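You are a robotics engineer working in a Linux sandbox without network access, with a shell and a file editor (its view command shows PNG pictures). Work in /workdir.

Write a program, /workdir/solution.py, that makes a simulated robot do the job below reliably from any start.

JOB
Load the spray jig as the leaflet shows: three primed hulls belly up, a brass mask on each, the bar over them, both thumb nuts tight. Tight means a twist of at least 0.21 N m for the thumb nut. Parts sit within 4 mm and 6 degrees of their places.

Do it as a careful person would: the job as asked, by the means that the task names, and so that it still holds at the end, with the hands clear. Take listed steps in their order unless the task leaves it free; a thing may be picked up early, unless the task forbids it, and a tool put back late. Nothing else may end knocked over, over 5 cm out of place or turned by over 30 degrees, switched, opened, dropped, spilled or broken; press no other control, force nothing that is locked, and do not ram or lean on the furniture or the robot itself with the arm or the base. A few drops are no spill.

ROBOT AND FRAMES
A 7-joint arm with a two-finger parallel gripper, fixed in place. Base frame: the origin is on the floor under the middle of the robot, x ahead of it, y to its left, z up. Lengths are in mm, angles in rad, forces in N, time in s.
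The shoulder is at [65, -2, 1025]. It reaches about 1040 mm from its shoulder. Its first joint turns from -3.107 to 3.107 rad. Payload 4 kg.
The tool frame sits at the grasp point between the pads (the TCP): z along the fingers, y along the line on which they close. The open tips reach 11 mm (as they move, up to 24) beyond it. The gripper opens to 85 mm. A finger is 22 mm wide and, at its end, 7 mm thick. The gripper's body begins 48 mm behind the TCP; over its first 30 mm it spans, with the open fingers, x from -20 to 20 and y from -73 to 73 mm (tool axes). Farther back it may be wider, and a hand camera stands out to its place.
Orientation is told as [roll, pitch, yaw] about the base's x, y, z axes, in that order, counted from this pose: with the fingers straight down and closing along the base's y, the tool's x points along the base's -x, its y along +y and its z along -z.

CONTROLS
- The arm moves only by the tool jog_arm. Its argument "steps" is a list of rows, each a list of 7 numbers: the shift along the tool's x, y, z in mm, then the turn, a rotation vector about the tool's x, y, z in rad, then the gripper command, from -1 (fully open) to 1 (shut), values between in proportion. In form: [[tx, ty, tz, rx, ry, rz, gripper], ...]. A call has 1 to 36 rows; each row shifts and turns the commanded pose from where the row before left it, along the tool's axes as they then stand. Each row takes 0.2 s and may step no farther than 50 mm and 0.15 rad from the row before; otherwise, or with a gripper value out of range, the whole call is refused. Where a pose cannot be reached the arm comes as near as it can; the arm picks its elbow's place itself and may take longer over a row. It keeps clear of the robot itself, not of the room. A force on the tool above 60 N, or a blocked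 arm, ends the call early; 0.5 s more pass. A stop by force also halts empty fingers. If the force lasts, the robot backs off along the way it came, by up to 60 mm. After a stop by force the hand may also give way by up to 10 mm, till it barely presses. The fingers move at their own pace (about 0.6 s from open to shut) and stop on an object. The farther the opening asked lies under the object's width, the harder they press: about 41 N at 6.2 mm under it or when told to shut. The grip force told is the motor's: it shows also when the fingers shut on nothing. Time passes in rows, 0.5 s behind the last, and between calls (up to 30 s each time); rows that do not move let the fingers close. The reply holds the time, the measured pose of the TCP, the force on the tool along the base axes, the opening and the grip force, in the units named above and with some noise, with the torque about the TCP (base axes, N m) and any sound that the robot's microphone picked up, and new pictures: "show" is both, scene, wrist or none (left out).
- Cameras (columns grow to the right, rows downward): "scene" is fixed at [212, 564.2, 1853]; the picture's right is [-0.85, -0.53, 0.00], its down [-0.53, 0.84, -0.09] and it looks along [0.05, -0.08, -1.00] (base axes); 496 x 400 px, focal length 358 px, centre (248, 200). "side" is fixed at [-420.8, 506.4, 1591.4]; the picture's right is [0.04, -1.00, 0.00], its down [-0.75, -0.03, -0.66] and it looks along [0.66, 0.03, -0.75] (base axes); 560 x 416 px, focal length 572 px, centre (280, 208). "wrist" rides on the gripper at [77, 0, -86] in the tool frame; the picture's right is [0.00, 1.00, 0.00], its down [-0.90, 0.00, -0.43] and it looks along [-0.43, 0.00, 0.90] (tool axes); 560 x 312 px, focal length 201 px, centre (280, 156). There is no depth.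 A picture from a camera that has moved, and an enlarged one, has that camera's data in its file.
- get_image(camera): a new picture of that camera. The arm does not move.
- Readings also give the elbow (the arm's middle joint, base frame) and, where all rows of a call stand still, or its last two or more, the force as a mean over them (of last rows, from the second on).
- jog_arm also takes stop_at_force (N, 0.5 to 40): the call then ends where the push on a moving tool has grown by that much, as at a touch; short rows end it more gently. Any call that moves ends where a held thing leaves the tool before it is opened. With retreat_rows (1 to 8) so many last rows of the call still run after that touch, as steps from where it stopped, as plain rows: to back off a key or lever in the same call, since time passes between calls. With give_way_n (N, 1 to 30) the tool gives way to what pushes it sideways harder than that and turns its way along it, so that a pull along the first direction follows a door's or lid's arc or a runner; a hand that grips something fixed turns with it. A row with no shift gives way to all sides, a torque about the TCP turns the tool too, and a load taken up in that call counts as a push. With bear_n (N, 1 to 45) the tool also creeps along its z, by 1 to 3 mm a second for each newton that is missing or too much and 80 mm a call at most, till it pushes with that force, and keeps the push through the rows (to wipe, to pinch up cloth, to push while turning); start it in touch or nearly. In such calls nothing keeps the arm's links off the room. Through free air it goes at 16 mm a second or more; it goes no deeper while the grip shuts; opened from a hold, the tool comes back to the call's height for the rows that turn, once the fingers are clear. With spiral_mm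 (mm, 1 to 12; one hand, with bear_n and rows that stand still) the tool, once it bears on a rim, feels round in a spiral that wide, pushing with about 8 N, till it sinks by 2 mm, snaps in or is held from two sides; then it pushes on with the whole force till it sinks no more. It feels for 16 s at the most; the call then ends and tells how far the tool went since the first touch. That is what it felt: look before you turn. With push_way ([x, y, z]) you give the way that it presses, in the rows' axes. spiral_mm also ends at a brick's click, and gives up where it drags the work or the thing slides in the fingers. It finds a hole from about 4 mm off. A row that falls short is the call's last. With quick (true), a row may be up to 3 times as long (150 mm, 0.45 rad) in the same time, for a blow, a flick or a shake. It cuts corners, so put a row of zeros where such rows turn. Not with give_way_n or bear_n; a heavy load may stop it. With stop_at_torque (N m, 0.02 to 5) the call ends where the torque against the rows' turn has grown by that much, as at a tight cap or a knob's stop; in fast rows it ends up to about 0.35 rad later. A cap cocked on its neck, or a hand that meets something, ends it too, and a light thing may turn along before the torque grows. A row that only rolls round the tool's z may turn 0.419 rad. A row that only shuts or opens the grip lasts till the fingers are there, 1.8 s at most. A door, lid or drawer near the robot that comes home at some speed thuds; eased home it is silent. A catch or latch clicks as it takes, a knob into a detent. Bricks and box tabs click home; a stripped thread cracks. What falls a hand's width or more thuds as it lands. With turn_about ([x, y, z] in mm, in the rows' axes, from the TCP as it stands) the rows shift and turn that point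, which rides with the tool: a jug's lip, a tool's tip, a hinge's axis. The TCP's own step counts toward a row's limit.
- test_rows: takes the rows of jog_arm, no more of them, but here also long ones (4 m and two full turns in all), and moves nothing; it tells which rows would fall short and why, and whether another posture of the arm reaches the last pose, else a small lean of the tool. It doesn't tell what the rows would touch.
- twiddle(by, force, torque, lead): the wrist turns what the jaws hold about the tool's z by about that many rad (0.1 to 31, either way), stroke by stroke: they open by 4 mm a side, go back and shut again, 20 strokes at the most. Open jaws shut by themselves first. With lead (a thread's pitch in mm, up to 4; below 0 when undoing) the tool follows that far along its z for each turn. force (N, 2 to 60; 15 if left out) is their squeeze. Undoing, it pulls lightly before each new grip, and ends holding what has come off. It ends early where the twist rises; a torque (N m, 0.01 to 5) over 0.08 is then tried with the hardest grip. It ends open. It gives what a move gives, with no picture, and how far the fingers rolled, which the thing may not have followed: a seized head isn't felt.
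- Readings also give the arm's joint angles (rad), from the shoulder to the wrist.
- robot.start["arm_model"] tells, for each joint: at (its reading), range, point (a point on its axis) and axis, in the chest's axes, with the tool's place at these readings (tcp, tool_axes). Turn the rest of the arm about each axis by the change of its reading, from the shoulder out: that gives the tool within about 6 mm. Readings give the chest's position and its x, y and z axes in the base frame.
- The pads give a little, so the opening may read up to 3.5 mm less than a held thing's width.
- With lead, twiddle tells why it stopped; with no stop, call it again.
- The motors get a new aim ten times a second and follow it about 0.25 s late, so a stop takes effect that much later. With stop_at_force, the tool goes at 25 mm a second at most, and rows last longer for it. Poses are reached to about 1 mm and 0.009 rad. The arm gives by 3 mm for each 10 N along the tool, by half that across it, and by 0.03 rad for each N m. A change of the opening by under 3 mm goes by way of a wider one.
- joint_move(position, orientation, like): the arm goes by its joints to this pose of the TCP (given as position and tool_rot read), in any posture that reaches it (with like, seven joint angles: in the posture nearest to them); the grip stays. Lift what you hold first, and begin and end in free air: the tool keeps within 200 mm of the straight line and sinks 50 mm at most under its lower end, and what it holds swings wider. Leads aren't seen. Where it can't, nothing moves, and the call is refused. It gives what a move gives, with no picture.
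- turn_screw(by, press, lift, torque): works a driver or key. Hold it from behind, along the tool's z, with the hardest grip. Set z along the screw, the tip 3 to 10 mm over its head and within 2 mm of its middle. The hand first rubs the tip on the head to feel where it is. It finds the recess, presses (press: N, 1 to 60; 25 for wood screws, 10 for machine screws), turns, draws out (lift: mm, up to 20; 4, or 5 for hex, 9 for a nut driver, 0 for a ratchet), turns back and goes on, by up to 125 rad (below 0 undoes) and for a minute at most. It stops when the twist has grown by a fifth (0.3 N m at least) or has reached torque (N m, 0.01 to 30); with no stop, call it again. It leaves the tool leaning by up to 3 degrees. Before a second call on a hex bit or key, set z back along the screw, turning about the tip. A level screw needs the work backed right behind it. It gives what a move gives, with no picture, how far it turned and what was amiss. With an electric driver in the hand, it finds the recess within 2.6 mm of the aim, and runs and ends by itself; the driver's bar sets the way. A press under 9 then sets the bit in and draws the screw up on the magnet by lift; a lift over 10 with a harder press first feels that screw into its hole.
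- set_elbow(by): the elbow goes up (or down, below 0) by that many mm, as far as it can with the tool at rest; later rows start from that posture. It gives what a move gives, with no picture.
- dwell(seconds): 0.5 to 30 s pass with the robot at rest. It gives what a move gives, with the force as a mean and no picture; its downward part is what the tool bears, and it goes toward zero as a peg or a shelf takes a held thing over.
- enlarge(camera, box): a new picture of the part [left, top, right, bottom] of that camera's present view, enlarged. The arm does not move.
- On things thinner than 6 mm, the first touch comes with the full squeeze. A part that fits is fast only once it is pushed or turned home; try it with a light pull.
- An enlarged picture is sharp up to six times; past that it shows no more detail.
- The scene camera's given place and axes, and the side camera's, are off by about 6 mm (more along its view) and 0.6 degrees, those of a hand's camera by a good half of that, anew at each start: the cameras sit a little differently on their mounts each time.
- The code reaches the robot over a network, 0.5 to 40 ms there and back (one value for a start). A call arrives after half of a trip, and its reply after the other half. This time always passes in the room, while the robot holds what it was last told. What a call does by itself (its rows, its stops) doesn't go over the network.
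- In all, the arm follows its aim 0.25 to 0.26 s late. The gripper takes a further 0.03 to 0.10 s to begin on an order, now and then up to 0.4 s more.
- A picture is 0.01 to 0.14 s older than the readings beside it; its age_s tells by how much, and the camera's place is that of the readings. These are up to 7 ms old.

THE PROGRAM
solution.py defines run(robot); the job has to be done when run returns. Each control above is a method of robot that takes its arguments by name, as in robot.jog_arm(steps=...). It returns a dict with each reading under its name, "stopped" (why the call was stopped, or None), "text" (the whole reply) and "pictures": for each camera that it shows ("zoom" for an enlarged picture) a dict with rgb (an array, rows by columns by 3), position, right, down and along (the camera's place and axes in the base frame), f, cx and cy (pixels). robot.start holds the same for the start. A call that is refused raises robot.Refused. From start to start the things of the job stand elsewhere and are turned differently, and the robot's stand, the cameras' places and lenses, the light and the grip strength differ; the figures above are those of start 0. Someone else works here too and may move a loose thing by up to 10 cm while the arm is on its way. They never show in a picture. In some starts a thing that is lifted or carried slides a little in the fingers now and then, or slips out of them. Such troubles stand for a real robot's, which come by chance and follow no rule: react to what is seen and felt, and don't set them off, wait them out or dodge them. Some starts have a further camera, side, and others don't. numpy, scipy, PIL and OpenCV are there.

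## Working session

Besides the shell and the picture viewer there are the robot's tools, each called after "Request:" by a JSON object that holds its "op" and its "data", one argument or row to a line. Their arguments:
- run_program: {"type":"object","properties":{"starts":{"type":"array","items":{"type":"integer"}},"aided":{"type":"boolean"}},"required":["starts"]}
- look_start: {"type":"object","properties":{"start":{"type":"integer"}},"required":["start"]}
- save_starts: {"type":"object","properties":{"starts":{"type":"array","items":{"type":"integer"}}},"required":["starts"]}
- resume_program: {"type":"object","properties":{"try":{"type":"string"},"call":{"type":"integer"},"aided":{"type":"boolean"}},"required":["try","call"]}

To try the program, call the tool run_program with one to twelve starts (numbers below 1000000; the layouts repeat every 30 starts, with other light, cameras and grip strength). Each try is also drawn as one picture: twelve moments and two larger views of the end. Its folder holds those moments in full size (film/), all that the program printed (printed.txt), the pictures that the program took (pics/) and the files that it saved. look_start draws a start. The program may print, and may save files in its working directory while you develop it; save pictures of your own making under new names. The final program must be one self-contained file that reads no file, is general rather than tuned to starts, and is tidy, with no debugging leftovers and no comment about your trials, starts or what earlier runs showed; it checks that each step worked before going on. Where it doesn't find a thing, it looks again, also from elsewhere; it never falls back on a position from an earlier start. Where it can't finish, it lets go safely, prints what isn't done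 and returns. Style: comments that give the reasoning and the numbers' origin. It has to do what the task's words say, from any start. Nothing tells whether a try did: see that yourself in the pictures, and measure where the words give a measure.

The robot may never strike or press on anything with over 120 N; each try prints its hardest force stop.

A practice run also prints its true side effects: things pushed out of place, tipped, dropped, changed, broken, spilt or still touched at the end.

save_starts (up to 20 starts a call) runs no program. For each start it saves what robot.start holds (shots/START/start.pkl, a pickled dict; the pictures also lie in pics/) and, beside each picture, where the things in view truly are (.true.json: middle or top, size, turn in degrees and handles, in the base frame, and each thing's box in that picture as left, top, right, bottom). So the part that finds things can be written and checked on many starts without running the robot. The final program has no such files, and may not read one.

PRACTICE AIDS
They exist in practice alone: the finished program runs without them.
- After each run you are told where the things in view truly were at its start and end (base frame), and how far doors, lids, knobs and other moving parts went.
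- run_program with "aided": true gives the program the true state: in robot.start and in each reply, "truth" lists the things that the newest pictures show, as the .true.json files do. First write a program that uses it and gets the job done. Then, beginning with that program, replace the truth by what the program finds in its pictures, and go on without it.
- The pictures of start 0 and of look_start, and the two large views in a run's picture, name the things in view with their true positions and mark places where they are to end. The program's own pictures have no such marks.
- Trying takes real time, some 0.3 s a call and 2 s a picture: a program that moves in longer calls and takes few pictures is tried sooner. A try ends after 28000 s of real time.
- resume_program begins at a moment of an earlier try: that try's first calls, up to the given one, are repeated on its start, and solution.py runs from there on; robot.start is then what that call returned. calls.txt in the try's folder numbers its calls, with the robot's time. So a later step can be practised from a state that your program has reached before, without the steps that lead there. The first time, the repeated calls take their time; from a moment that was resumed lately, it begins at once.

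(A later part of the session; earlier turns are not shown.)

```bash
cd /workdir && cat dev/d_plan.py
```

```text
# ---------------------------------------------------------------- planning

# The leaflet's steps: each part's kind and its seat in the jig's frame. A hull
# stands on the plate around its pad, a mask's plate lies on the hull's belly, the
# bar on the masks' blocks and the posts, and a nut ends on the bar.
STEPS = ([("hull", pose(0.7, y, PLATE_TOP)) for y in PAD_YS]
         + [("mask", pose(0, y, PLATE_TOP + BELLY - 13)) for y in reversed(PAD_YS)]
         + [("bar", pose(0, 0, POST_TOP, np.pi / 2))]
         + [("nut", pose(0, y, POST_TOP + 10)) for y in STUD_YS])

# The width between the pads, and the fingertips' height over the part's foot. A
# mask is held by its peg, since on its seat the hull's tracks flank its plate.
GRIPS = {"hull": (40.7, 3.0), "mask": (11.6, 22.5), "bar": (26.0, 2.0), "nut": (27.8, 5.0)}

# Where a tipped part can be pinched along its own z (middle, width): the whole nut, the
# mask's plate on either side of the block, or from the plate to the peg's top.
PINCHES = {"nut": [((0, 0, 9), 18.0)], "mask": [((-32, 0, 13.8), 1.7), ((32, 0, 13.8), 1.7), ((0, 0, 28), 30.3)]}

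# Flat places near the middle where fingertips can bear on a part to drag it.
DRAG_POINTS = {"hull": [(0, 0, BELLY)], "mask": [(-27, 0, 14.7), (27, 0, 14.7)],
               "bar": [(-20, 0, 10), (20, 0, 10)], "nut": [(0, 0, 18)]}

TRAVEL = 75.0  # a carried part's foot over the bench; a seated nut stands 61 mm high

# Leaning farther, the hand would bring its camera (below 0) or its body down on the bench.
LEAST_LEAN, MOST_LEAN = -0.5, 1.0


class Grasp:
    """A hand pose on a part, and what is to be done with it."""

    def __init__(self, part, hand, width, lean, cost):
        self.part, self.hand = part, hand
        self.held = inverse(hand) @ part.frame  # the part in the tool frame
        self.width = width  # between the pads
        self.lean = lean  # the hand's, when it sets the part down
        self.cost = cost  # how awkward it is
        self.opening = None  # to come down with
        self.place = None  # where it is to put the part
        self.final = False  # whether that place is the part's seat
        self.taken = False  # whether the fingers have had hold of the part


class Bench:
    """What stands where, and what the hand can do among those things."""

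    def __init__(self, arm, jig, leaflet):
        self.arm, self.jig, self.leaflet = arm, jig, leaflet
        self.loose, self.fitted = [], []
        self.bumps = []  # hand poses on the way to which the fingers met something
        self.plan = Plan(jig @ pose(60), 280, 560, 2.5)
        self.bare = np.zeros(self.plan.points.shape[:2], bool)  # cells seen as bare bench

    def obstacles(self, without=None):
        parts = [part.skin() for part in self.loose + self.fitted if part is not without]
        fixed = [carry(self.jig, np.r_[JIG.skin, PADS.skin]), carry(self.leaflet, np.r_[LEAFLET.skin, WALL.skin])]
        return cKDTree(np.concatenate(fixed + parts))

    def room(self, obstacles, hand, opening):
        """The least gap between the hand and the obstacles."""
        balls = hand_balls(opening)
        return np.min(obstacles.query(carry(hand, balls[:, :3]), distance_upper_bound=150)[0] - balls[:, 3])

    def access(self, obstacles, hand, opening):
        """The least gap on the way straight down to a hand pose; -1 if that is ruled out."""
        balls = hand_balls(opening)
        if (np.min(carry(hand, balls[:, :3])[:, 2] - balls[:, 3]) < self.jig[2, 3] + 0.5
                or not (self.arm.at_ease(hand) and self.arm.at_ease(raised(hand, TRAVEL)))):
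            return -1.0
        return min(self.room(obstacles, raised(hand, height), opening) for height in (0, 15, 40, TRAVEL))

    def is_on_bench(self, part):
        return part.is_level() and part.frame[2, 3] < self.jig[2, 3] + 1

    def upright_grasps(self, part):
        """Grasps for a part that stands on its foot.

        Beyond about 700 mm the hand has to lean. It leans only about the line on
        which the fingers close, so the part stays level between the pads.
        """
        width, tips = GRIPS[part.kind]
        if part.kind in ("hull", "bar"):
            yaws, shifts = (0, np.pi), (0, -12, 12, -22, 22)
        else:
            yaws, shifts = self.arm.bearing(part.frame) - heading(part.frame) + np.arange(-20, 21) * 0.13, (0,)
        lifts = (0,) if self.is_on_bench(part) else (0, 4)  # to keep the tips off what it lies on
        for yaw, shift, lean, lift in itertools.product(yaws, shifts, np.linspace(0, MOST_LEAN, 11), lifts):
            # A finger is 22 mm wide, so a lean brings one corner of its tip down.
            tip = [shift, 0, tips + lift + 11 * np.sin(lean)] + 5 * np.sin(lean) * unit(yaw)
            cost = 10 * lean + 0.06 * abs(shift) + 0.3 * lift
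            if part.kind == "mask":  # held crosswise, it shows both its ends to the camera
                cost += 3 * np.cos(yaw) ** 2
            yield Grasp(part, part.frame @ hand_pose(tip, yaw, lean) @ pose(z=-tip_reach(width)), width, lean, cost)

    def tipped_grasps(self, part):
        """Grasps for a nut or a mask that has tipped over.

        With the fingers closed level across its axis, a change of the lean turns it
        toward upright. Failing that, a pinch along the axis gets it to open ground.
        """
        axis, width = part.frame[:3, 2], GRIPS[part.kind][0]
        yaws = np.arctan2(axis[1], axis[0]) + np.arange(12) * np.pi / 6
        middle = carry(part.frame, [0, 0, {"nut": 13, "mask": 34}[part.kind]])  # of the knob or the peg
        for yaw, lean, depth in itertools.product(
                yaws if axis[2] < -0.97 else yaws[::6], np.linspace(LEAST_LEAN, MOST_LEAN, 16), (7, 4, 1)):
            hand = hand_pose(middle, yaw, lean) @ pose(z=depth - tip_reach(width))
            needed = np.arctan2(axis @ hand[:3, 0], -axis @ hand[:3, 2])
            possible = np.clip(needed, LEAST_LEAN, MOST_LEAN)
            yield Grasp(part, hand, width, possible, 15 * abs(needed - possible) + 3 * abs(lean) - depth)
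        if abs(axis[2]) < 0.6:
            for (point, width), yaw, lean, depth in itertools.product(
                    PINCHES[part.kind], yaws[3::6], (0, 0.3, 0.6), (7, 2, -3, -7)):
                hand = hand_pose(carry(part.frame, point), yaw, lean) @ pose(z=depth - tip_reach(width))
                yield Grasp(part, hand, width, lean, 40 + 3 * lean - depth)

    def grasps(self, part, obstacles):
        """The ways to take hold of a part that keep clear of other things, easiest first."""
        own, found = cKDTree(part.skin()), []
        for grasp in self.tipped_grasps(part) if part.is_tipped() else self.upright_grasps(part):
            bumps = sum(np.abs(bump - grasp.hand)[:3].dot([30, 30, 30, 1]).max() < 10 for bump in self.bumps)
            options = []
            for play in (16, 7):
                gap = self.access(obstacles, grasp.hand, grasp.width + play)
                if gap > 2 and self.room(own, grasp.hand, grasp.width + play) > 0:
                    options.append((0.2 * (16 - play) + 0.3 * max(0, 10 - gap), grasp.width + play))
                if gap > 10 or gap == -1:
                    break
            if options:
                tightness, grasp.opening = min(options)
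                grasp.cost += tightness + 0.2 * self.arm.posture(grasp.hand)[2] ** 2 + 5 * bumps
                found.append(grasp)
        return sorted(found, key=lambda grasp: grasp.cost)

    def to_seat(self, grasps, seat, obstacles):
        """The easiest of these grasps that can also put the part on its seat, or None."""
        for grasp in grasps:
            kind = grasp.part.kind
            # A nut is screwed on about the tool's axis, so it has to be held straight.
            if not grasp.part.is_level() or grasp.lean > (0.01 if kind == "nut" else 0.25):
                continue
            turns = {"hull": [0], "nut": np.arange(12) * np.pi / 6}.get(kind, [0, np.pi])
            hands = [seat @ pose(yaw=turn) @ inverse(grasp.held) for turn in turns]
            # A nut comes with the wrist wound back, for a long first turn.
            roll = 2.1 if kind == "nut" else 0.0
            for hand in sorted(hands, key=lambda hand: abs(self.arm.posture(hand)[2] - roll)):
                if self.access(obstacles, hand, grasp.width + 8) > 1:
                    grasp.place, grasp.final = hand @ grasp.held, True
                    return grasp
        return None

    def to_rest(self, grasps, obstacles):
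        """A grasp that moves its part to bare bench where it is easier to take, or None."""
        room = cv2.distanceTransform(self.bare.astype(np.uint8), cv2.DIST_L2, 5) * self.plan.cell
        spots = [pose(*spot) for spot in self.plan.points[::8, ::8][room[::8, ::8] > 25]]
        for grasp in grasps[:4]:
            part, options = grasp.part, []
            rest = hand_pose([0, 0, 0], 0, grasp.lean) @ grasp.held  # then brought to stand on the origin
            rest[:3, 3] -= np.r_[carry(rest, part.shape.middle)[:2], carry(rest, part.shape.corners)[:, 2].min()]
            for spot, turn in itertools.product(spots, (0, -0.4, 0.4, -0.8, 0.8, -1.3, 1.3)):
                distance = self.arm.distance(spot)
                # A hull's nose that points at the robot asks for a roll that the wrist lacks.
                nose_in = part.kind == "hull" and abs(wrap(turn + heading(rest))) > 2.6
                if 420 < distance < max(self.arm.distance(part.frame) - 40, 660) and not nose_in:
                    options.append((max(distance - 660, 0) + 0.2 * apart(spot, part.frame) + 30 * abs(turn),
                                    spot @ pose(yaw=self.arm.bearing(spot) + turn) @ rest))
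            for _, place in sorted(options, key=lambda option: option[0]):
                points = carry(place, part.shape.skin[::8])
                if (self.plan.read(room, points).min() > 12 and obstacles.query(points)[0].min() > 22
                        and self.access(obstacles, place @ inverse(grasp.held), grasp.opening) > 5):
                    grasp.place = place
                    return grasp
        return None

    def choose(self, parts, seat):
        """The best next move for one of these parts: to the seat if that can be done."""
        obstacles = {part: self.obstacles(part) for part in parts}
        plain = {part: self.grasps(part, obstacles[part]) for part in parts}
        moves = [self.to_seat(plain[part], seat, obstacles[part]) for part in parts]
        if not any(moves):
            moves = [self.to_rest(plain[part], obstacles[part]) for part in parts]
        return min(filter(None, moves), key=lambda grasp: grasp.cost + apart(grasp.part.frame, seat) / 200,
                   default=None)

    def drag(self, part):
        """(part, first hand pose, shift) for shut fingertips that slide a part to where it can be taken."""
        obstacles, own, points = self.obstacles(part), cKDTree(part.skin()), part.skin()[::4]
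        bearing = self.arm.bearing(part.frame)
        hands = []
        for lean, turn, point in itertools.product(np.linspace(0, MOST_LEAN, 11), (0, -0.3, 0.3, -0.8, 0.8, -1.5, 1.5),
                                                   carry(part.frame, DRAG_POINTS[part.kind])):
            corner = 11 * (np.cos(lean) * unit(bearing + turn) + [0, 0, np.sin(lean)]) if lean else 0
            hand = hand_pose(point + corner, bearing + turn, lean) @ pose(z=-tip_reach(0))
            if self.access(obstacles, hand, 0) > 3 and self.room(own, raised(hand, 5), 0) > 0:
                hands.append(hand)
        least = min(obstacles.query(points)[0].min() - 1, 8.0)
        for length, way in itertools.product((25, 60, 100, 150, 200), sorted(np.arange(-7, 9) * np.pi / 8, key=abs)):
            shift = -length * unit(bearing + way)
            swept = np.concatenate([points + share * shift for share in np.linspace(0, 1, length // 10 + 2)])
            # The part itself hides the bench up to about 20 mm around it.
            unseen = swept[self.plan.read(self.bare, swept) == 0]
            if obstacles.query(swept)[0].min() < least or (own.query(unseen)[0] > 20).any():
                continue
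            hand = next((hand for hand in hands if self.access(obstacles, pose(*shift) @ hand, 0) > 3), None)
            # It may turn a little on the way, and should be within reach all the same.
            if hand is not None and all(self.grasps(Part(part.kind, pose(*shift) @ part.frame @ pose(yaw=turn)), obstacles)
                                        for turn in (0, -length / 500, length / 500)):
                return part, hand, shift
        return None

    def routes(self, goal, opening, grasp=None):
        """Clear paths to a hand pose: straight, by the lane in front of the leaflet, or higher up."""
        obstacles = self.obstacles(grasp and grasp.part)

        def in_lane(hand):
            back = max(0.0, carry(inverse(self.jig), hand[:3, 3])[0] - 20)
            return pose(*(-back * self.jig[:3, 0])) @ hand

        def gap(hand):
            load = obstacles.query(carry(hand @ grasp.held, grasp.part.shape.skin[::4]))[0] if grasp else []
            return min([*load, self.room(obstacles, hand, opening)])

        start = self.arm.pose
        least = min(10.0, gap(start) - 1, gap(goal) - 1)
        lane = [in_lane(start), in_lane(goal)]
        for vias in ([], lane[:1], lane[1:], lane, [raised(via, 40) for via in lane]):
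            if all(gap(hand) > least for hand in self.arm.path(vias + [goal], 15.0)):
                yield vias + [goal]

    def viewpoints(self, point, distance, turn, lean):
        """Hand poses, as near this turn and lean as may be, whose camera sees a point from this far."""
        # The open part of the picture is centred 10 degrees off the tool's z.
        offset = np.array([77, 0, -86]) + distance * np.array([-np.sin(0.17), 0, np.cos(0.17)])
        obstacles = self.obstacles()
        for more_turn, more_lean in sorted(itertools.product((0, -0.5, 0.5, -1, 1), np.arange(-2, 5) * 0.15),
                                           key=lambda more: abs(more[0]) + 2 * abs(more[1])):
            hand = hand_pose(point, heading(self.jig) + turn + more_turn, lean + more_lean) @ pose(*-offset)
            if self.arm.at_ease(hand) and self.room(obstacles, hand, FULL_OPENING) > 25:
                yield hand
```

```bash
cd /workdir && cat dev/e_job.py; cat dev/z_dev.py
```

```text
# ---------------------------------------------------------------- the job

USUAL_BENCH_HEIGHT = 740.0  # only where the first fit begins; a touch then measures it

# How far over its seat a part first can meet something: the pad's top, the hull's
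# belly, the pegs' tops and the stud's top.
ENTRY = {"hull": 5.0, "mask": 13.0, "bar": 23.0, "nut": STUD_TOP - POST_TOP - 10}

# Where a seated part is touched to learn its height: a hull's track, a mask's peg,
# the bar between two pegs, a nut's top.
TOPS = {"hull": (0, 17, 18.1), "mask": (0, 0, 43.3), "bar": (33, 0, 10), "nut": (0, 0, 18)}

# From this far a picture takes in one side of the bench; the spots (jig's frame) cover it all.
WIDE_VIEW = 380.0
SURVEY = ((10, -300), (10, 300), (200, 320), (200, -320), (-40, 0))

TIGHT = 0.21  # N m, from the job


class Job:
    def __init__(self, robot):
        self.robot, self.arm = robot, Arm(robot)
        self.wrist = Camera()
        self.first_view = View(robot.start["pictures"]["wrist"], self.wrist)
        self.lens = inverse(self.arm.pose) @ self.first_view.given  # the camera in the tool frame
        self.jig = self.bench = None
        self.grasp = None  # the grasp that the fingers are shut in

    # ------------------------------------------------------------ looking

    def look(self, at=None, margin=12.0):
        """A wrist picture, enlarged around the points `at` if they are given."""
        hand = (self.arm.pose, self.arm.width)
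        if at is not None:
            whole = self.first_view
            whole.given = self.arm.pose @ self.lens
            pixels = whole.project(at)
            size = np.array(whole.rgb.shape[1::-1], float)
            border = margin * whole.scale(np.mean(at, axis=0))
            low, high = np.clip([pixels.min(0) - border, pixels.max(0) + border], 0, size)
            # Past six times an enlargement shows nothing new.
            half = size / 2 * max(np.max((high - low) / size), 1 / 5.5)
            if half[0] < 0.45 * size[0]:
                middle = np.clip((low + high) / 2, half, size - half)
                window = [int(round(v)) for v in np.r_[middle - half, middle + half]]
                return View(self.robot.enlarge(camera="wrist", box=window)["pictures"]["zoom"], self.wrist, hand)
        return View(self.robot.get_image(camera="wrist")["pictures"]["wrist"], self.wrist, hand)

    def over_jig(self, x, y, z, yaw=0.0, lean=0.0):
        return hand_pose(carry(self.jig, [x, y, z]), heading(self.jig) + yaw, lean)

    def find_jig(self):
        """Find the jig roughly; where the arm hides it, swing the hand aside and look again."""
        pictures = self.robot.start["pictures"]
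        for bearing in (0.6, 0.0, 1.2, -0.6, 1.8, None):
            for name in ("side", "scene", "wrist"):
                if name in pictures:
                    camera = Camera()
                    camera.balance(pictures[name]["rgb"])
                    found = spot_jig(View(pictures[name], camera), USUAL_BENCH_HEIGHT)
                    if found and found[0] > 0.6:
                        self.jig = found[1]
                        return
            if bearing is not None:
                self.swing_to(self.lookout(bearing))
                pictures = {name: self.robot.get_image(camera=name)["pictures"][name] for name in pictures}
        raise Stuck("the jig was not found")

    def lookout(self, bearing):
        """A hand pose near the robot and 100 mm higher than the leaflet, looking outward."""
        x, y, _ = self.arm.shoulder + 420 * unit(bearing)
        return hand_pose([x, y, USUAL_BENCH_HEIGHT + LEAFLET.size[2] + 100], bearing, 0.3)

    def swing_to(self, goal):
        """Move high over the bench, around the robot rather than through it."""
        arm, end = self.arm, self.arm.bearing(goal)
        for _ in range(3):
            # With the first joint near 1.7, the posture that rows choose can jam the shoulder on the body.
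            if arm.joints[0] > 1.5:
                arm.unfold_to(self.lookout(end))
            start = arm.bearing(arm.pose)
            vias = [self.lookout((start + end) / 2)] if abs(end - start) > 0.8 else []
            stopped = arm.follow(arm.path(vias + [goal], 35.0))
            if not stopped:
                return
            arm.move(pose(*(60 * unit(arm.bearing(arm.pose)))) @ arm.pose, 15)
        raise Trouble(stopped)

    def overview(self):
        """A wrist picture from high above that shows the jig and the leaflet's foot."""
        for x, z in ((-60, 300), (-20, 340), (-100, 260)):
            self.swing_to(self.over_jig(x, 0, z, 0, 0.3))
            picture = self.robot.get_image(camera="wrist")["pictures"]["wrist"]
            self.wrist.balance(picture["rgb"])
            view = View(picture, self.wrist, (self.arm.pose, self.arm.width))
            found = spot_jig(view, USUAL_BENCH_HEIGHT)
            if found:
                self.jig = fit([view], JIG, found[1], reaches=(12, 6, 3, 2))[0]
                if spot_leaflet(view, self.jig)[0] > 0.5:
                    return view
        raise Stuck("the hand's camera did not find the jig and its leaflet")

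    def calibrate(self):
        """Find the jig, the bench's height and the wrist camera's mount, each to a fraction of a mm."""
        self.arm.open_to(FULL_OPENING)
        overview = self.overview()
        # Seen from three sides, a shift of the camera can't pass for a shift of the jig.
        views = []
        for place in ((0, -60, 85, -1.7), (-25, 0, 125, 0), (0, 60, 85, 1.7), (-30, 0, 80, 0)):
            self.go(self.over_jig(*place))
            views.append(self.look(carry(self.jig, JIG.solids[0])))
        self.jig = fit(views, JIG, self.jig, ON_A_LEVEL, (10, 5, 2.5, 1), calibrate=True)[0]
        # Nor can pictures tell a low bench from a high camera, so the middle pad is touched.
        self.jig = raised(self.jig, self.touch(carry(self.jig, [0, 0, PAD_TOP]), 25))
        self.jig, agreement = fit(views, JIG, self.jig, ON_A_LEVEL, (4, 2, 1, 1, 1), calibrate=True)
        if agreement < 0.7:
            raise Stuck("the jig's outline does not match its pictures")
        leaflet = spot_leaflet(overview, self.jig)[1]
        dbg("jig", pp(self.jig), round(agreement, 2), (self.wrist.mount * [1, 1, 1, 1000, 1000, 1000]).round(1))
        dbg("leaflet", pp(inverse(self.jig) @ leaflet))
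        self.bench = Bench(self.arm, self.jig, leaflet)
        self.take_stock(overview)

    def take_stock(self, view):
        """Bring the list of loose parts and the map of bare bench up to date from a wide view."""
        bench = self.bench
        view.hide([carry(bench.leaflet, LEAFLET.solids[0])] + [s for part in bench.fitted for s in part.solids()])
        bench.bare |= bench.plan.draw(view, view.colour("bench")) > 0.9
        bench.loose = [part for part in bench.loose if not is_gone(view, part)]
        for new in find_parts(view, bench.plan):
            rivals = [part for part in bench.loose if part.overlaps(new)]
            if all(new.sureness > part.sureness - 0.1 for part in rivals):
                if rivals and rivals[0].frame[:3, 0] @ new.frame[:3, 0] < 0:  # keep a hull's nose
                    new.frame = new.frame @ pose(yaw=np.pi)
                bench.loose = [part for part in bench.loose if part not in rivals] + [new]
        dbg("stock", " ".join(p.kind[0] + err(p.kind, p.frame) for p in bench.loose))

    def face(self, point, distance, turn=0.0, lean=0.2):
        """Bring the camera to bear on a point. Returns whether a way to do so was found."""
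        self.arm.open_to(FULL_OPENING)
        hands = self.bench.viewpoints(point, distance, turn, lean)
        return any(self.try_travel(hand) for hand in itertools.islice(hands, 3))

    def glance(self, point, turn=0.0):
        if self.face(point, WIDE_VIEW, turn):
            self.take_stock(self.look())

    def search(self, kind, near, fell_there):
        """Find a part that may have tipped over or come down on other things. Returns whether it did."""
        bench = self.bench
        known = bench.loose + bench.fitted
        spots = [near] if fell_there else []
        if self.face(near, WIDE_VIEW):
            view = self.look()
            view.hide([carry(bench.leaflet, LEAFLET.solids[0])])
            spots = spot_stray(view, kind, known, bench.plan, near) + spots
        for spot in spots:
            # Three views some 40 degrees apart give its height and its attitude.
            reach = SHAPES[kind].size[0] / 2 + 25
            views = [self.look(spot + box(-reach, reach, -reach, reach, 0, 60), 0)
                     for turn, lean in ((-1.0, 0.6), (0, 0), (1.0, 0.6)) if self.face(spot + [0, 0, 20], 230, turn, lean)]
            LOG.setdefault("held", []).append((len(LOG["r"].calls), len(views), kind, spot, self.wrist.mount.copy(), [(p.kind, p.frame) for p in known]))
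            part = find_fallen(views, kind, known, spot) if len(views) > 1 else None
            dbg("search", kind, len(views), (spot - near).round(), part and (pp(inverse(self.jig) @ part.frame), round(part.sureness, 2), off(kind, part.frame)))
            if part:
                # The fit scatters by up to 1.5 mm in height and 0.12 rad in tilt.
                x, y, z = part.frame[:3, 3]
                on_bench = z < spot[2] + 2.5
                if tilt(part.frame) < 0.15 and (on_bench or kind == "nut"):
                    part.frame = pose(x, y, spot[2] if on_bench else z, heading(part.frame))
                part.sureness = 1.0
                bench.loose.append(part)
                return True
        return False

    def survey(self, turn=0.0):
        """Look over the bench until every part that is still needed has been seen."""
        needed = Counter(kind for kind, _ in STEPS[len(self.bench.fitted):])
        for x, y in SURVEY:
            self.glance(carry(self.jig, [x, y, 0]), turn=turn * np.sign(y))
            if y > 0 and not needed - Counter(part.kind for part in self.bench.loose):
                return

    def close_up(self, part, frame, margin=12.0):
        """An enlarged picture of a part at a pose, without the parts that it would blend into."""
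        view = self.look(carry(frame, part.shape.corners), margin)
        view.hide([solid for other in self.bench.loose + self.bench.fitted
                   if other is not part and other.shape.tone == part.shape.tone for solid in other.solids()])
        return view

    def measure(self, part):
        """Measure a loose part from close above. Returns whether it is still about there."""
        view = self.look(carry(part.frame, part.shape.corners), 18)
        is_round = part.kind == "nut" and abs(part.frame[2, 2]) > 0.97
        frame, agreement = fit([view], part.shape, part.frame, (0, 1) if is_round else ON_A_LEVEL, (10, 5, 2.5, 1, 1))
        if part.kind == "hull" and nose_evidence(view, frame) < 0:
            frame, agreement = fit([view], HULL, frame @ pose(yaw=np.pi), reaches=(2, 1, 1))
        dbg("measure", part.kind, err(part.kind, frame), round(agreement, 2), round(nose_evidence(view, frame), 2) if part.kind == "hull" else "")
        if likeness(view, part.kind, frame, agreement, shown=0.25) < 0.5:  # a finger may hide one end
            return False
        part.frame, part.sureness = frame, 1.0
        return True

    def see_held(self, grasp):
        """Measure how a part lies in the fingers."""
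        part, expected = grasp.part, self.arm.pose @ grasp.held
        view = self.close_up(part, expected)
        x, y, z = self.arm.pose[:3, :3].T
        ways = np.array([[*x, 0, 0, 0], [*y, 0, 0, 0], [*z, 0, 0, 0], [0, 0, 0, *y], [0, 0, 0, *expected[:3, 2]]]).T
        slid, slid_agreement = fit([view], part.shape, expected, ways, (6, 3, 1.5, 1, 1))
        frame, agreement = fit([view], part.shape, expected, ON_A_LEVEL, (4, 2, 1, 1))
        dbg("held", fmt(change_between(expected, frame)), round(agreement, 2), fmt(change_between(expected, slid)), round(slid_agreement, 2), "true", off(part.kind, expected), "w", self.arm.width)
        if slid_agreement > agreement + 0.2:
            frame, agreement = slid, slid_agreement
        if agreement < 0.5:
            raise Trouble(f"the {part.kind} does not lie in the fingers as it should")
        if part.kind == "nut":
            frame = frame @ pose(yaw=heading(expected) - heading(frame))
        grasp.held = inverse(self.arm.pose) @ frame

    # ------------------------------------------------------------ moving

    def run_path(self, path, **options):
        stopped = self.arm.follow(path, **options)
        if stopped:
            raise Trouble(stopped)

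    def go(self, goal, step=35.0):
        self.run_path(self.arm.path([goal], step))

    def try_travel(self, goal):
        """Go to a pose by the first route that is clear and in reach. Returns whether there was one."""
        for goals in self.bench.routes(goal, self.arm.width, self.grasp):
            path = self.arm.path(goals, 25.0 if self.grasp else 35.0)
            if self.arm.can_follow(path):
                self.run_path(path)
                return True
            dbg("cannot follow", len(goals))
        return False

    def travel(self, goal):
        if not self.try_travel(goal):
            raise Trouble("there is no clear way for the hand")

    def right_wrist(self):
        """A strong lean can flip the wrist, which upsets the reckoning of its roll; flip it back up high."""
        arm = self.arm
        if arm.joints[5] < 0:
            lookout = self.lookout(arm.bearing(arm.pose))
            arm.move(pose(*(lookout - arm.pose)[:3, 3]) @ arm.pose)
            arm.unfold_to(lookout)
            dbg("UNFLIP", arm.joints)

    def touch(self, point, doubt=8.0):
        """Feel with the shut fingertips how far a surface lies above the point where it should be."""
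        arm = self.arm
        hand = hand_pose(point, hand_angles(arm.pose)[0]) @ pose(z=-tip_reach(0))
        arm.open_to(0)
        self.go(raised(hand, doubt + 4), 12)
        arm.move(raised(hand, -doubt), 2, stop_at_force=3)
        height = arm.pose[2, 3] - hand[2, 3] + 0.5  # the arm gives by so much under the touch
        dbg("  touch", round(height, 1))
        self.go(raised(hand, 55), 12)
        arm.open_to(FULL_OPENING)
        return height

    # ------------------------------------------------------------ handling

    def hover(self, part, hand, opening):
        """Bring the hand over a pose at a part. Returns the part's shift, or None if it is far."""
        before, above = part.frame, raised(hand, TRAVEL)
        # Wide open, the fingers hide less of the part.
        wide = self.bench.room(self.bench.obstacles(part), above, FULL_OPENING) > 15
        self.arm.open_to(FULL_OPENING if wide else opening)
        self.travel(above)
        if not self.measure(part):
            self.trace_lost(part, before, not self.bench.is_on_bench(part))
            return None
        if apart(before, part.frame) > 8 or abs(wrap(heading(part.frame) - heading(before))) > 0.1:
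< truncated lines 280-290 >
...stop_at_force=3)
            arm.move(pose(*shift) @ arm.pose, 6, bear_n=6, push_way=arm.downward())
            dbg("dragged", arm.reply["stopped"], arm.reply["ft_force"])
            arm.rise(TRAVEL)
            self.trace_lost(part, pose(*shift) @ part.frame, False)

    def approach(self, kind, seat):
        """Bring the hand over a part that is to be moved next. Returns the grasp, freshly measured."""
        bench, surveys = self.bench, 0
        for _ in range(12):
            self.right_wrist()
            parts = [part for part in bench.loose if part.kind == kind]
            on_bench = [part for part in parts if bench.is_on_bench(part)]
            # A part that has fallen on the jig comes first, as it may block the seat.
            grasp = bench.choose([part for part in parts if part not in on_bench], seat) or bench.choose(on_bench, seat)
            drag = None if grasp else next(filter(None, map(bench.drag, on_bench)), None)
            if grasp:
                dbg("plan", grasp.part.kind, f"D{self.arm.distance(grasp.part.frame):.0f} lean {np.pi - tilt(grasp.hand):.1f}/{grasp.lean:.1f} cost {grasp.cost:.1f}", grasp.final)
                shift = self.hover(grasp.part, grasp.hand, grasp.opening)
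                if shift is not None:
                    grasp.hand = shift @ grasp.hand
                    return grasp
            elif drag:
                dbg("DRAG", kind, f"D{self.arm.distance(drag[0].frame):.0f} lean {np.pi - tilt(drag[1]):.1f}", drag[2].round())
                self.drag(*drag)
            elif surveys < 2:
                self.survey(turn=0.7 * surveys)
                surveys += 1
            elif parts or not any(self.search(kind, carry(self.jig, [x, y, 0]), False) for x, y in SURVEY):
                break
        raise Stuck(f"the {kind} is out of the hand's reach" if parts else f"no further {kind} was found")

    def take(self, grasp):
        arm, part = self.arm, grasp.part
        for height in (12, 0):
            if arm.move(raised(grasp.hand, height), 5, stop_at_force=6):
                self.bench.bumps.append(grasp.hand)
                raise Trouble(f"the fingers met something beside the {part.kind}")
        arm.open_to(0)
        if abs(arm.width - grasp.width) > 4:
            raise Trouble(f"the fingers shut to {arm.width:.0f} mm, which is not the {part.kind}")
        grasp.taken = True
        if part.is_level():
            # Closing may have shifted and turned the part, but it still stands on the same level.
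            closed = arm.pose @ grasp.held
            grasp.held = inverse(arm.pose) @ pose(*closed[:2, 3], part.frame[2, 3], heading(closed))
            self.see_held(grasp)
        self.grasp = grasp

    def align(self, grasp, place):
        """Steer a held part to a pose in free air, until its corners are within 0.6 mm sideways."""
        corners = grasp.part.shape.corners
        for _ in range(4):
            self.arm.move(place @ inverse(grasp.held), 3, stop_at_force=4)
            if np.abs(carry(self.arm.pose @ grasp.held, corners) - carry(place, corners))[:, :2].max() < 0.6:
                break

    def lower(self, grasp, place, entry=None):
        """Carry a held part to a place and bring it down till it bears.

        With `entry`, the height at which it can first meet its seat, it is measured
        in the fingers and aimed just above that.
        """
        arm, part = self.arm, grasp.part

        def at_travel_height(frame):
            foot = carry(frame, part.shape.corners)[:, 2].min()
            return raised(frame, max(self.jig[2, 3] + TRAVEL - foot, 10)) @ inverse(grasp.held)

        self.go(at_travel_height(arm.pose @ grasp.held), 10)
        self.travel(at_travel_height(place))
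        self.go(raised(place, (entry or 5) + 12) @ inverse(grasp.held), 10)
        if entry:
            self.see_held(grasp)
            self.align(grasp, raised(place, entry + 3))
        stopped = arm.move(raised(place, -8) @ inverse(grasp.held), 2, stop_at_force=4)
        dbg("  down", fmt(change_between(place, arm.pose @ grasp.held)), str(stopped)[:30])
        if not self.is_holding():
            raise Trouble(f"the {part.kind} left the fingers")

    def is_holding(self):
        """The pads give by up to 3.5 mm; shut on nothing, they read under 0.5 mm."""
        return self.grasp is not None and self.arm.width > max(self.grasp.width - 4, 0.7)

    def insert(self, grasp):
        """Put a held part on its seat; the height at which it bears tells whether it went in."""
        arm, kind = self.arm, grasp.part.kind

        def height():
            return (arm.pose @ grasp.held)[2, 3] - grasp.place[2, 3]

        for _ in range(2):
            self.lower(grasp, grasp.place, ENTRY[kind])
            if height() <= 2:
                return
            arm.feel_round()
            dbg("  felt", fmt(change_between(grasp.place, arm.pose @ grasp.held)), str(arm.reply["stopped"])[:50])
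            if height() <= 2:  # the spiral may have carried it along its seat
                arm.move(raised(grasp.place, height() + 1) @ inverse(grasp.held), 1, stop_at_force=8)
                dbg("  back", fmt(change_between(grasp.place, arm.pose @ grasp.held)), str(arm.reply["stopped"])[:50])
                return
        raise Trouble(f"the {kind} does not go onto its seat")

    def has_caught(self):
        """Whether a held nut withstands a light pull; a free one comes up by 4 mm or more."""
        level = self.arm.pose[2, 3]
        self.arm.rise(6, 1, stop_at_force=9)
        dbg("  pulled", self.arm.reply["ft_force"], round(self.arm.pose[2, 3] - level, 1))
        return self.arm.pose[2, 3] - level < 1.5

    def start_thread(self, grasp):
        """Press a nut on its stud and give it a long first turn."""
        arm, axis = self.arm, pose(*grasp.place[:3, 3])
        if apart(grasp.part.frame, axis) < 3 and self.has_caught():  # left there by an earlier attempt
            return
        for _ in range(3):
            self.lower(grasp, grasp.place, ENTRY["nut"])
            turns = np.arange(0, min(arm.joints[6] + 2.6, 4.6), 0.14)
            arm.follow([axis @ pose(yaw=-turn) @ inverse(axis) @ arm.pose for turn in turns], bear_n=4)
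            dbg("first turn", round(turns[-1], 1), arm.reply["stopped"], arm.reply["ft_force"], fmt(change_between(grasp.place, arm.pose @ grasp.held)))
            if self.has_caught():
                return
            dbg("NOT CAUGHT")
        raise Trouble("the nut does not catch on its stud")

    def screw_on(self, grasp):
        self.start_thread(grasp)
        self.grasp = None
        # About 7 mm of a 1.25 mm thread are left, and a call turns some 16 rad.
        for _ in range(5):
            if self.arm.note(self.robot.twiddle(by=20, force=15, torque=0.3, lead=1.25))["stopped"]:
                break
        if not any(self.tighten(grasp.place) > TIGHT for _ in range(3)):
            raise Trouble(f"a nut does not hold {TIGHT} N m")

    def tighten(self, place):
        """Turn a nut on with the full squeeze. Returns the twist that it held.

        The torque reading scatters by 0.1 N m while the fingers grip, so twiddle may
        stop too soon; here only means of eight readings count. The turn ends at 0.38 N m,
        four times their scatter above what is asked. A weak grip slips over the knob's
        corners at about 0.3 N m instead, and is given two of its ten sides to get there.
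        """
        arm, width = self.arm, GRIPS["nut"][0]
        arm.open_to(width + 10)
        arm.roll(arm.joints[6] - 0.7)  # the last joint runs down while tightening
        self.go(hand_pose(carry(place, [0, 0, 4 + tip_reach(width)]), hand_angles(arm.pose)[0]), 3)
        arm.open_to(0)
        if abs(arm.width - width) > 4:
            raise Trouble("the nut is not on its stud")
        torques, most = [], 0.0
        while most < 0.38 and len(torques) < 65:
            torques.append(arm.roll(0.02)["torque"][2])
            most = max(most, sum(torques[-8:]) / 8)
        dbg("   twist", round(most, 2), len(torques), "grip", arm.reply["grip_force"], arm.width)
        return most

    def let_go(self, grasp):
        self.grasp = None
        self.arm.open_to(min(max(self.arm.width, grasp.width) + 8, FULL_OPENING))
        self.arm.rise(TRAVEL, 10)

    def put_down(self, grasp, place):
        part = grasp.part
        self.lower(grasp, place)
        self.let_go(grasp)
        if part.is_tipped() or tilt(place) > 0.01:  # it may have settled in any way
            self.trace_lost(part, place, True)
        else:
            part.frame = place

    def trace_lost(self, part, last_seen, fell):
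        """Look for a part that is no longer where it was known to be."""
        spot = np.r_[carry(last_seen, part.shape.middle)[:2], self.jig[2, 3]]
        if part in self.bench.loose:
            self.bench.loose.remove(part)
        self.right_wrist()
        if not (fell and self.search(part.kind, spot, True)):
            self.glance(spot)

    def confirm(self, part, seat):
        """Look at, and touch, a part that was left on its seat."""
        view = self.look(carry(seat, part.shape.corners))
        frame, agreement = fit([view], part.shape, seat, ON_A_LEVEL, (4, 2, 1, 1))
        dbg("  put", fmt(change_between(seat, frame)), round(agreement, 2), "true", off(part.kind, seat))
        turn = 0.0 if part.kind == "nut" else wrap(heading(frame) - heading(seat))
        # These limits are inside the job's 4 mm and 6 degrees by as much as the measuring may err.
        if (is_gone(view, Part(part.kind, seat)) or apart(frame, seat) > 3 or abs(turn) > np.radians(4.5)
                or abs(self.touch(carry(seat, TOPS[part.kind]))) > 2):
            raise Trouble(f"the {part.kind} does not sit on its seat")
        part.frame = frame

    def recover(self, grasp):
        """After a mishap, put back what is still held, or look where it has got to."""
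        part = grasp.part
        if self.is_holding():
            self.put_down(grasp, part.frame)
        else:
            last_seen = self.arm.pose @ grasp.held
            self.let_go(grasp)
            self.trace_lost(part, last_seen, grasp.taken or not self.bench.is_on_bench(part))

    def next_seat(self):
        fitted = self.bench.fitted
        kind, seat = STEPS[len(fitted)]
        seat = self.jig @ seat
        if kind == "mask":
            # It has less play between the tracks (0.7 mm) than the hull has on its pad.
            hull = min(fitted, key=lambda part: apart(part.frame, seat))
            change = change_between(seat, hull.frame)
            seat = seat @ pose(y=change[1], yaw=change[5])
        return kind, seat

    def load_next(self):
        """Do the next of the leaflet's steps."""
        kind, seat = self.next_seat()
        grasp, reason = None, "it was only moved about"
        for _ in range(14):
            try:
                if grasp:
                    self.recover(grasp)
                    grasp = None
                grasp = self.approach(kind, seat)
                self.take(grasp)
                if not grasp.final:
                    self.put_down(grasp, grasp.place)
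                    grasp = None
                    continue
                if kind == "nut":
                    self.screw_on(grasp)
                else:
                    self.insert(grasp)
                self.let_go(grasp)
                self.confirm(grasp.part, grasp.place)
                self.bench.loose.remove(grasp.part)
                self.bench.fitted.append(grasp.part)
                return
            except Trouble as trouble:
                dbg("TROUBLE", str(trouble)[:60], self.arm.width, pp(inverse(self.jig) @ self.arm.pose))
                reason = trouble
                if not grasp:
                    self.withdraw()
        raise Stuck(f"the {kind} could not be brought to its seat ({reason})")

    def withdraw(self):
        """Set down whatever is held, and take the hand well clear."""
        arm = self.arm
        if self.grasp:
            arm.rise(-2 * TRAVEL, 5, stop_at_force=4)
            self.let_go(self.grasp)
        if self.bench:
            self.travel(self.over_jig(-80, 0, 220))


def run(robot):
    job = Job(robot)
    try:
        job.find_jig()
        job.calibrate()
        job.survey()
        while len(job.bench.fitted) < len(STEPS):
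            job.load_next()
        print("The jig is loaded and both nuts are tight.")
    except (Trouble, Stuck, robot.Refused) as reason:
        left = Counter(kind for kind, _ in STEPS[len(job.bench.fitted) if job.bench else 0:])
        print(f"Not done: {reason}. Still to fit: {dict(left)}.")
    try:
        job.withdraw()
    except (Trouble, robot.Refused) as reason:
        print(f"The hand could not withdraw: {reason}.")


# ======== development logging
import pickle, time, traceback
def pp(T): return f"({T[0,3]:.1f},{T[1,3]:.1f},{T[2,3]:.1f} yaw {np.degrees(heading(T)):.1f} tilt {np.degrees(tilt(T)):.1f})"
LOG = {'truth': None, 'r': None}
def dbg(*a): open('dbg.txt', 'a').write(f"[{len(LOG['r'].calls)}] " + ' '.join(map(str, a)) + '\n')
def fmt(c): return '(%.1f %.1f %.1f | %.0f %.0f %.0f)' % (*c[:3], *(np.array(c[3:]) * 1000))
def err(kind, T):
    ts = [t for t in (LOG['truth'] or []) if t['name'].endswith(kind)]
    if not ts: return '?'
    t = min(ts, key=lambda t: np.linalg.norm(T[:2, 3] - t['centre'][:2]))
    return '%.0f/%.0f' % (np.linalg.norm(T[:2, 3] - t['centre'][:2]), np.degrees(wrap(heading(T) - np.radians(t['yaw']))) if kind != 'nut' else 0)
def off(kind, T):
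    ts = [t for t in (LOG['truth'] or []) if t['name'].endswith(kind)]
    if not ts: return '?'
    c = carry(T, [0, 0, SHAPES[kind].size[2] / 2])
    t = min(ts, key=lambda t: np.linalg.norm(c - t['centre']))
    d = T[:3, :3].T @ (t['centre'] - c)
    return '(%.1f %.1f %.1f yaw %.0f tilt %s)' % (*d, np.degrees(wrap(np.radians(t['yaw']) - heading(T), np.pi)) if kind != 'nut' else t['yaw'], t.get('tilt'))
class Logged:
    def __init__(s, r): s._r = r; s.start = r.start; s.Refused = r.Refused; s.calls = []
    def __getattr__(s, name):
        def call(**k):
            try: out = getattr(s._r, name)(**k)
            except s.Refused as e:
                s.calls.append((name, k, ('refused', str(e)))); raise
            if out.get('truth'): LOG['truth'] = out['truth']
            rec = dict(out); rec['pictures'] = {n: {a: b for a, b in p.items() if a != 'rgb'} for n, p in out.get('pictures', {}).items()}
            s.calls.append((name, k, rec)); return out
        return call
_run = run
def run(robot):
    r = LOG['r'] = Logged(robot); t = time.process_time()
    try: _run(r)
    except Exception: print(traceback.format_exc()[-900:])
    finally:
        pickle.dump((robot.start, r.calls), open('log.pkl', 'wb')); pickle.dump(LOG.get('held'), open('held.pkl', 'wb')); print('cpu', round(time.process_time() - t))
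```

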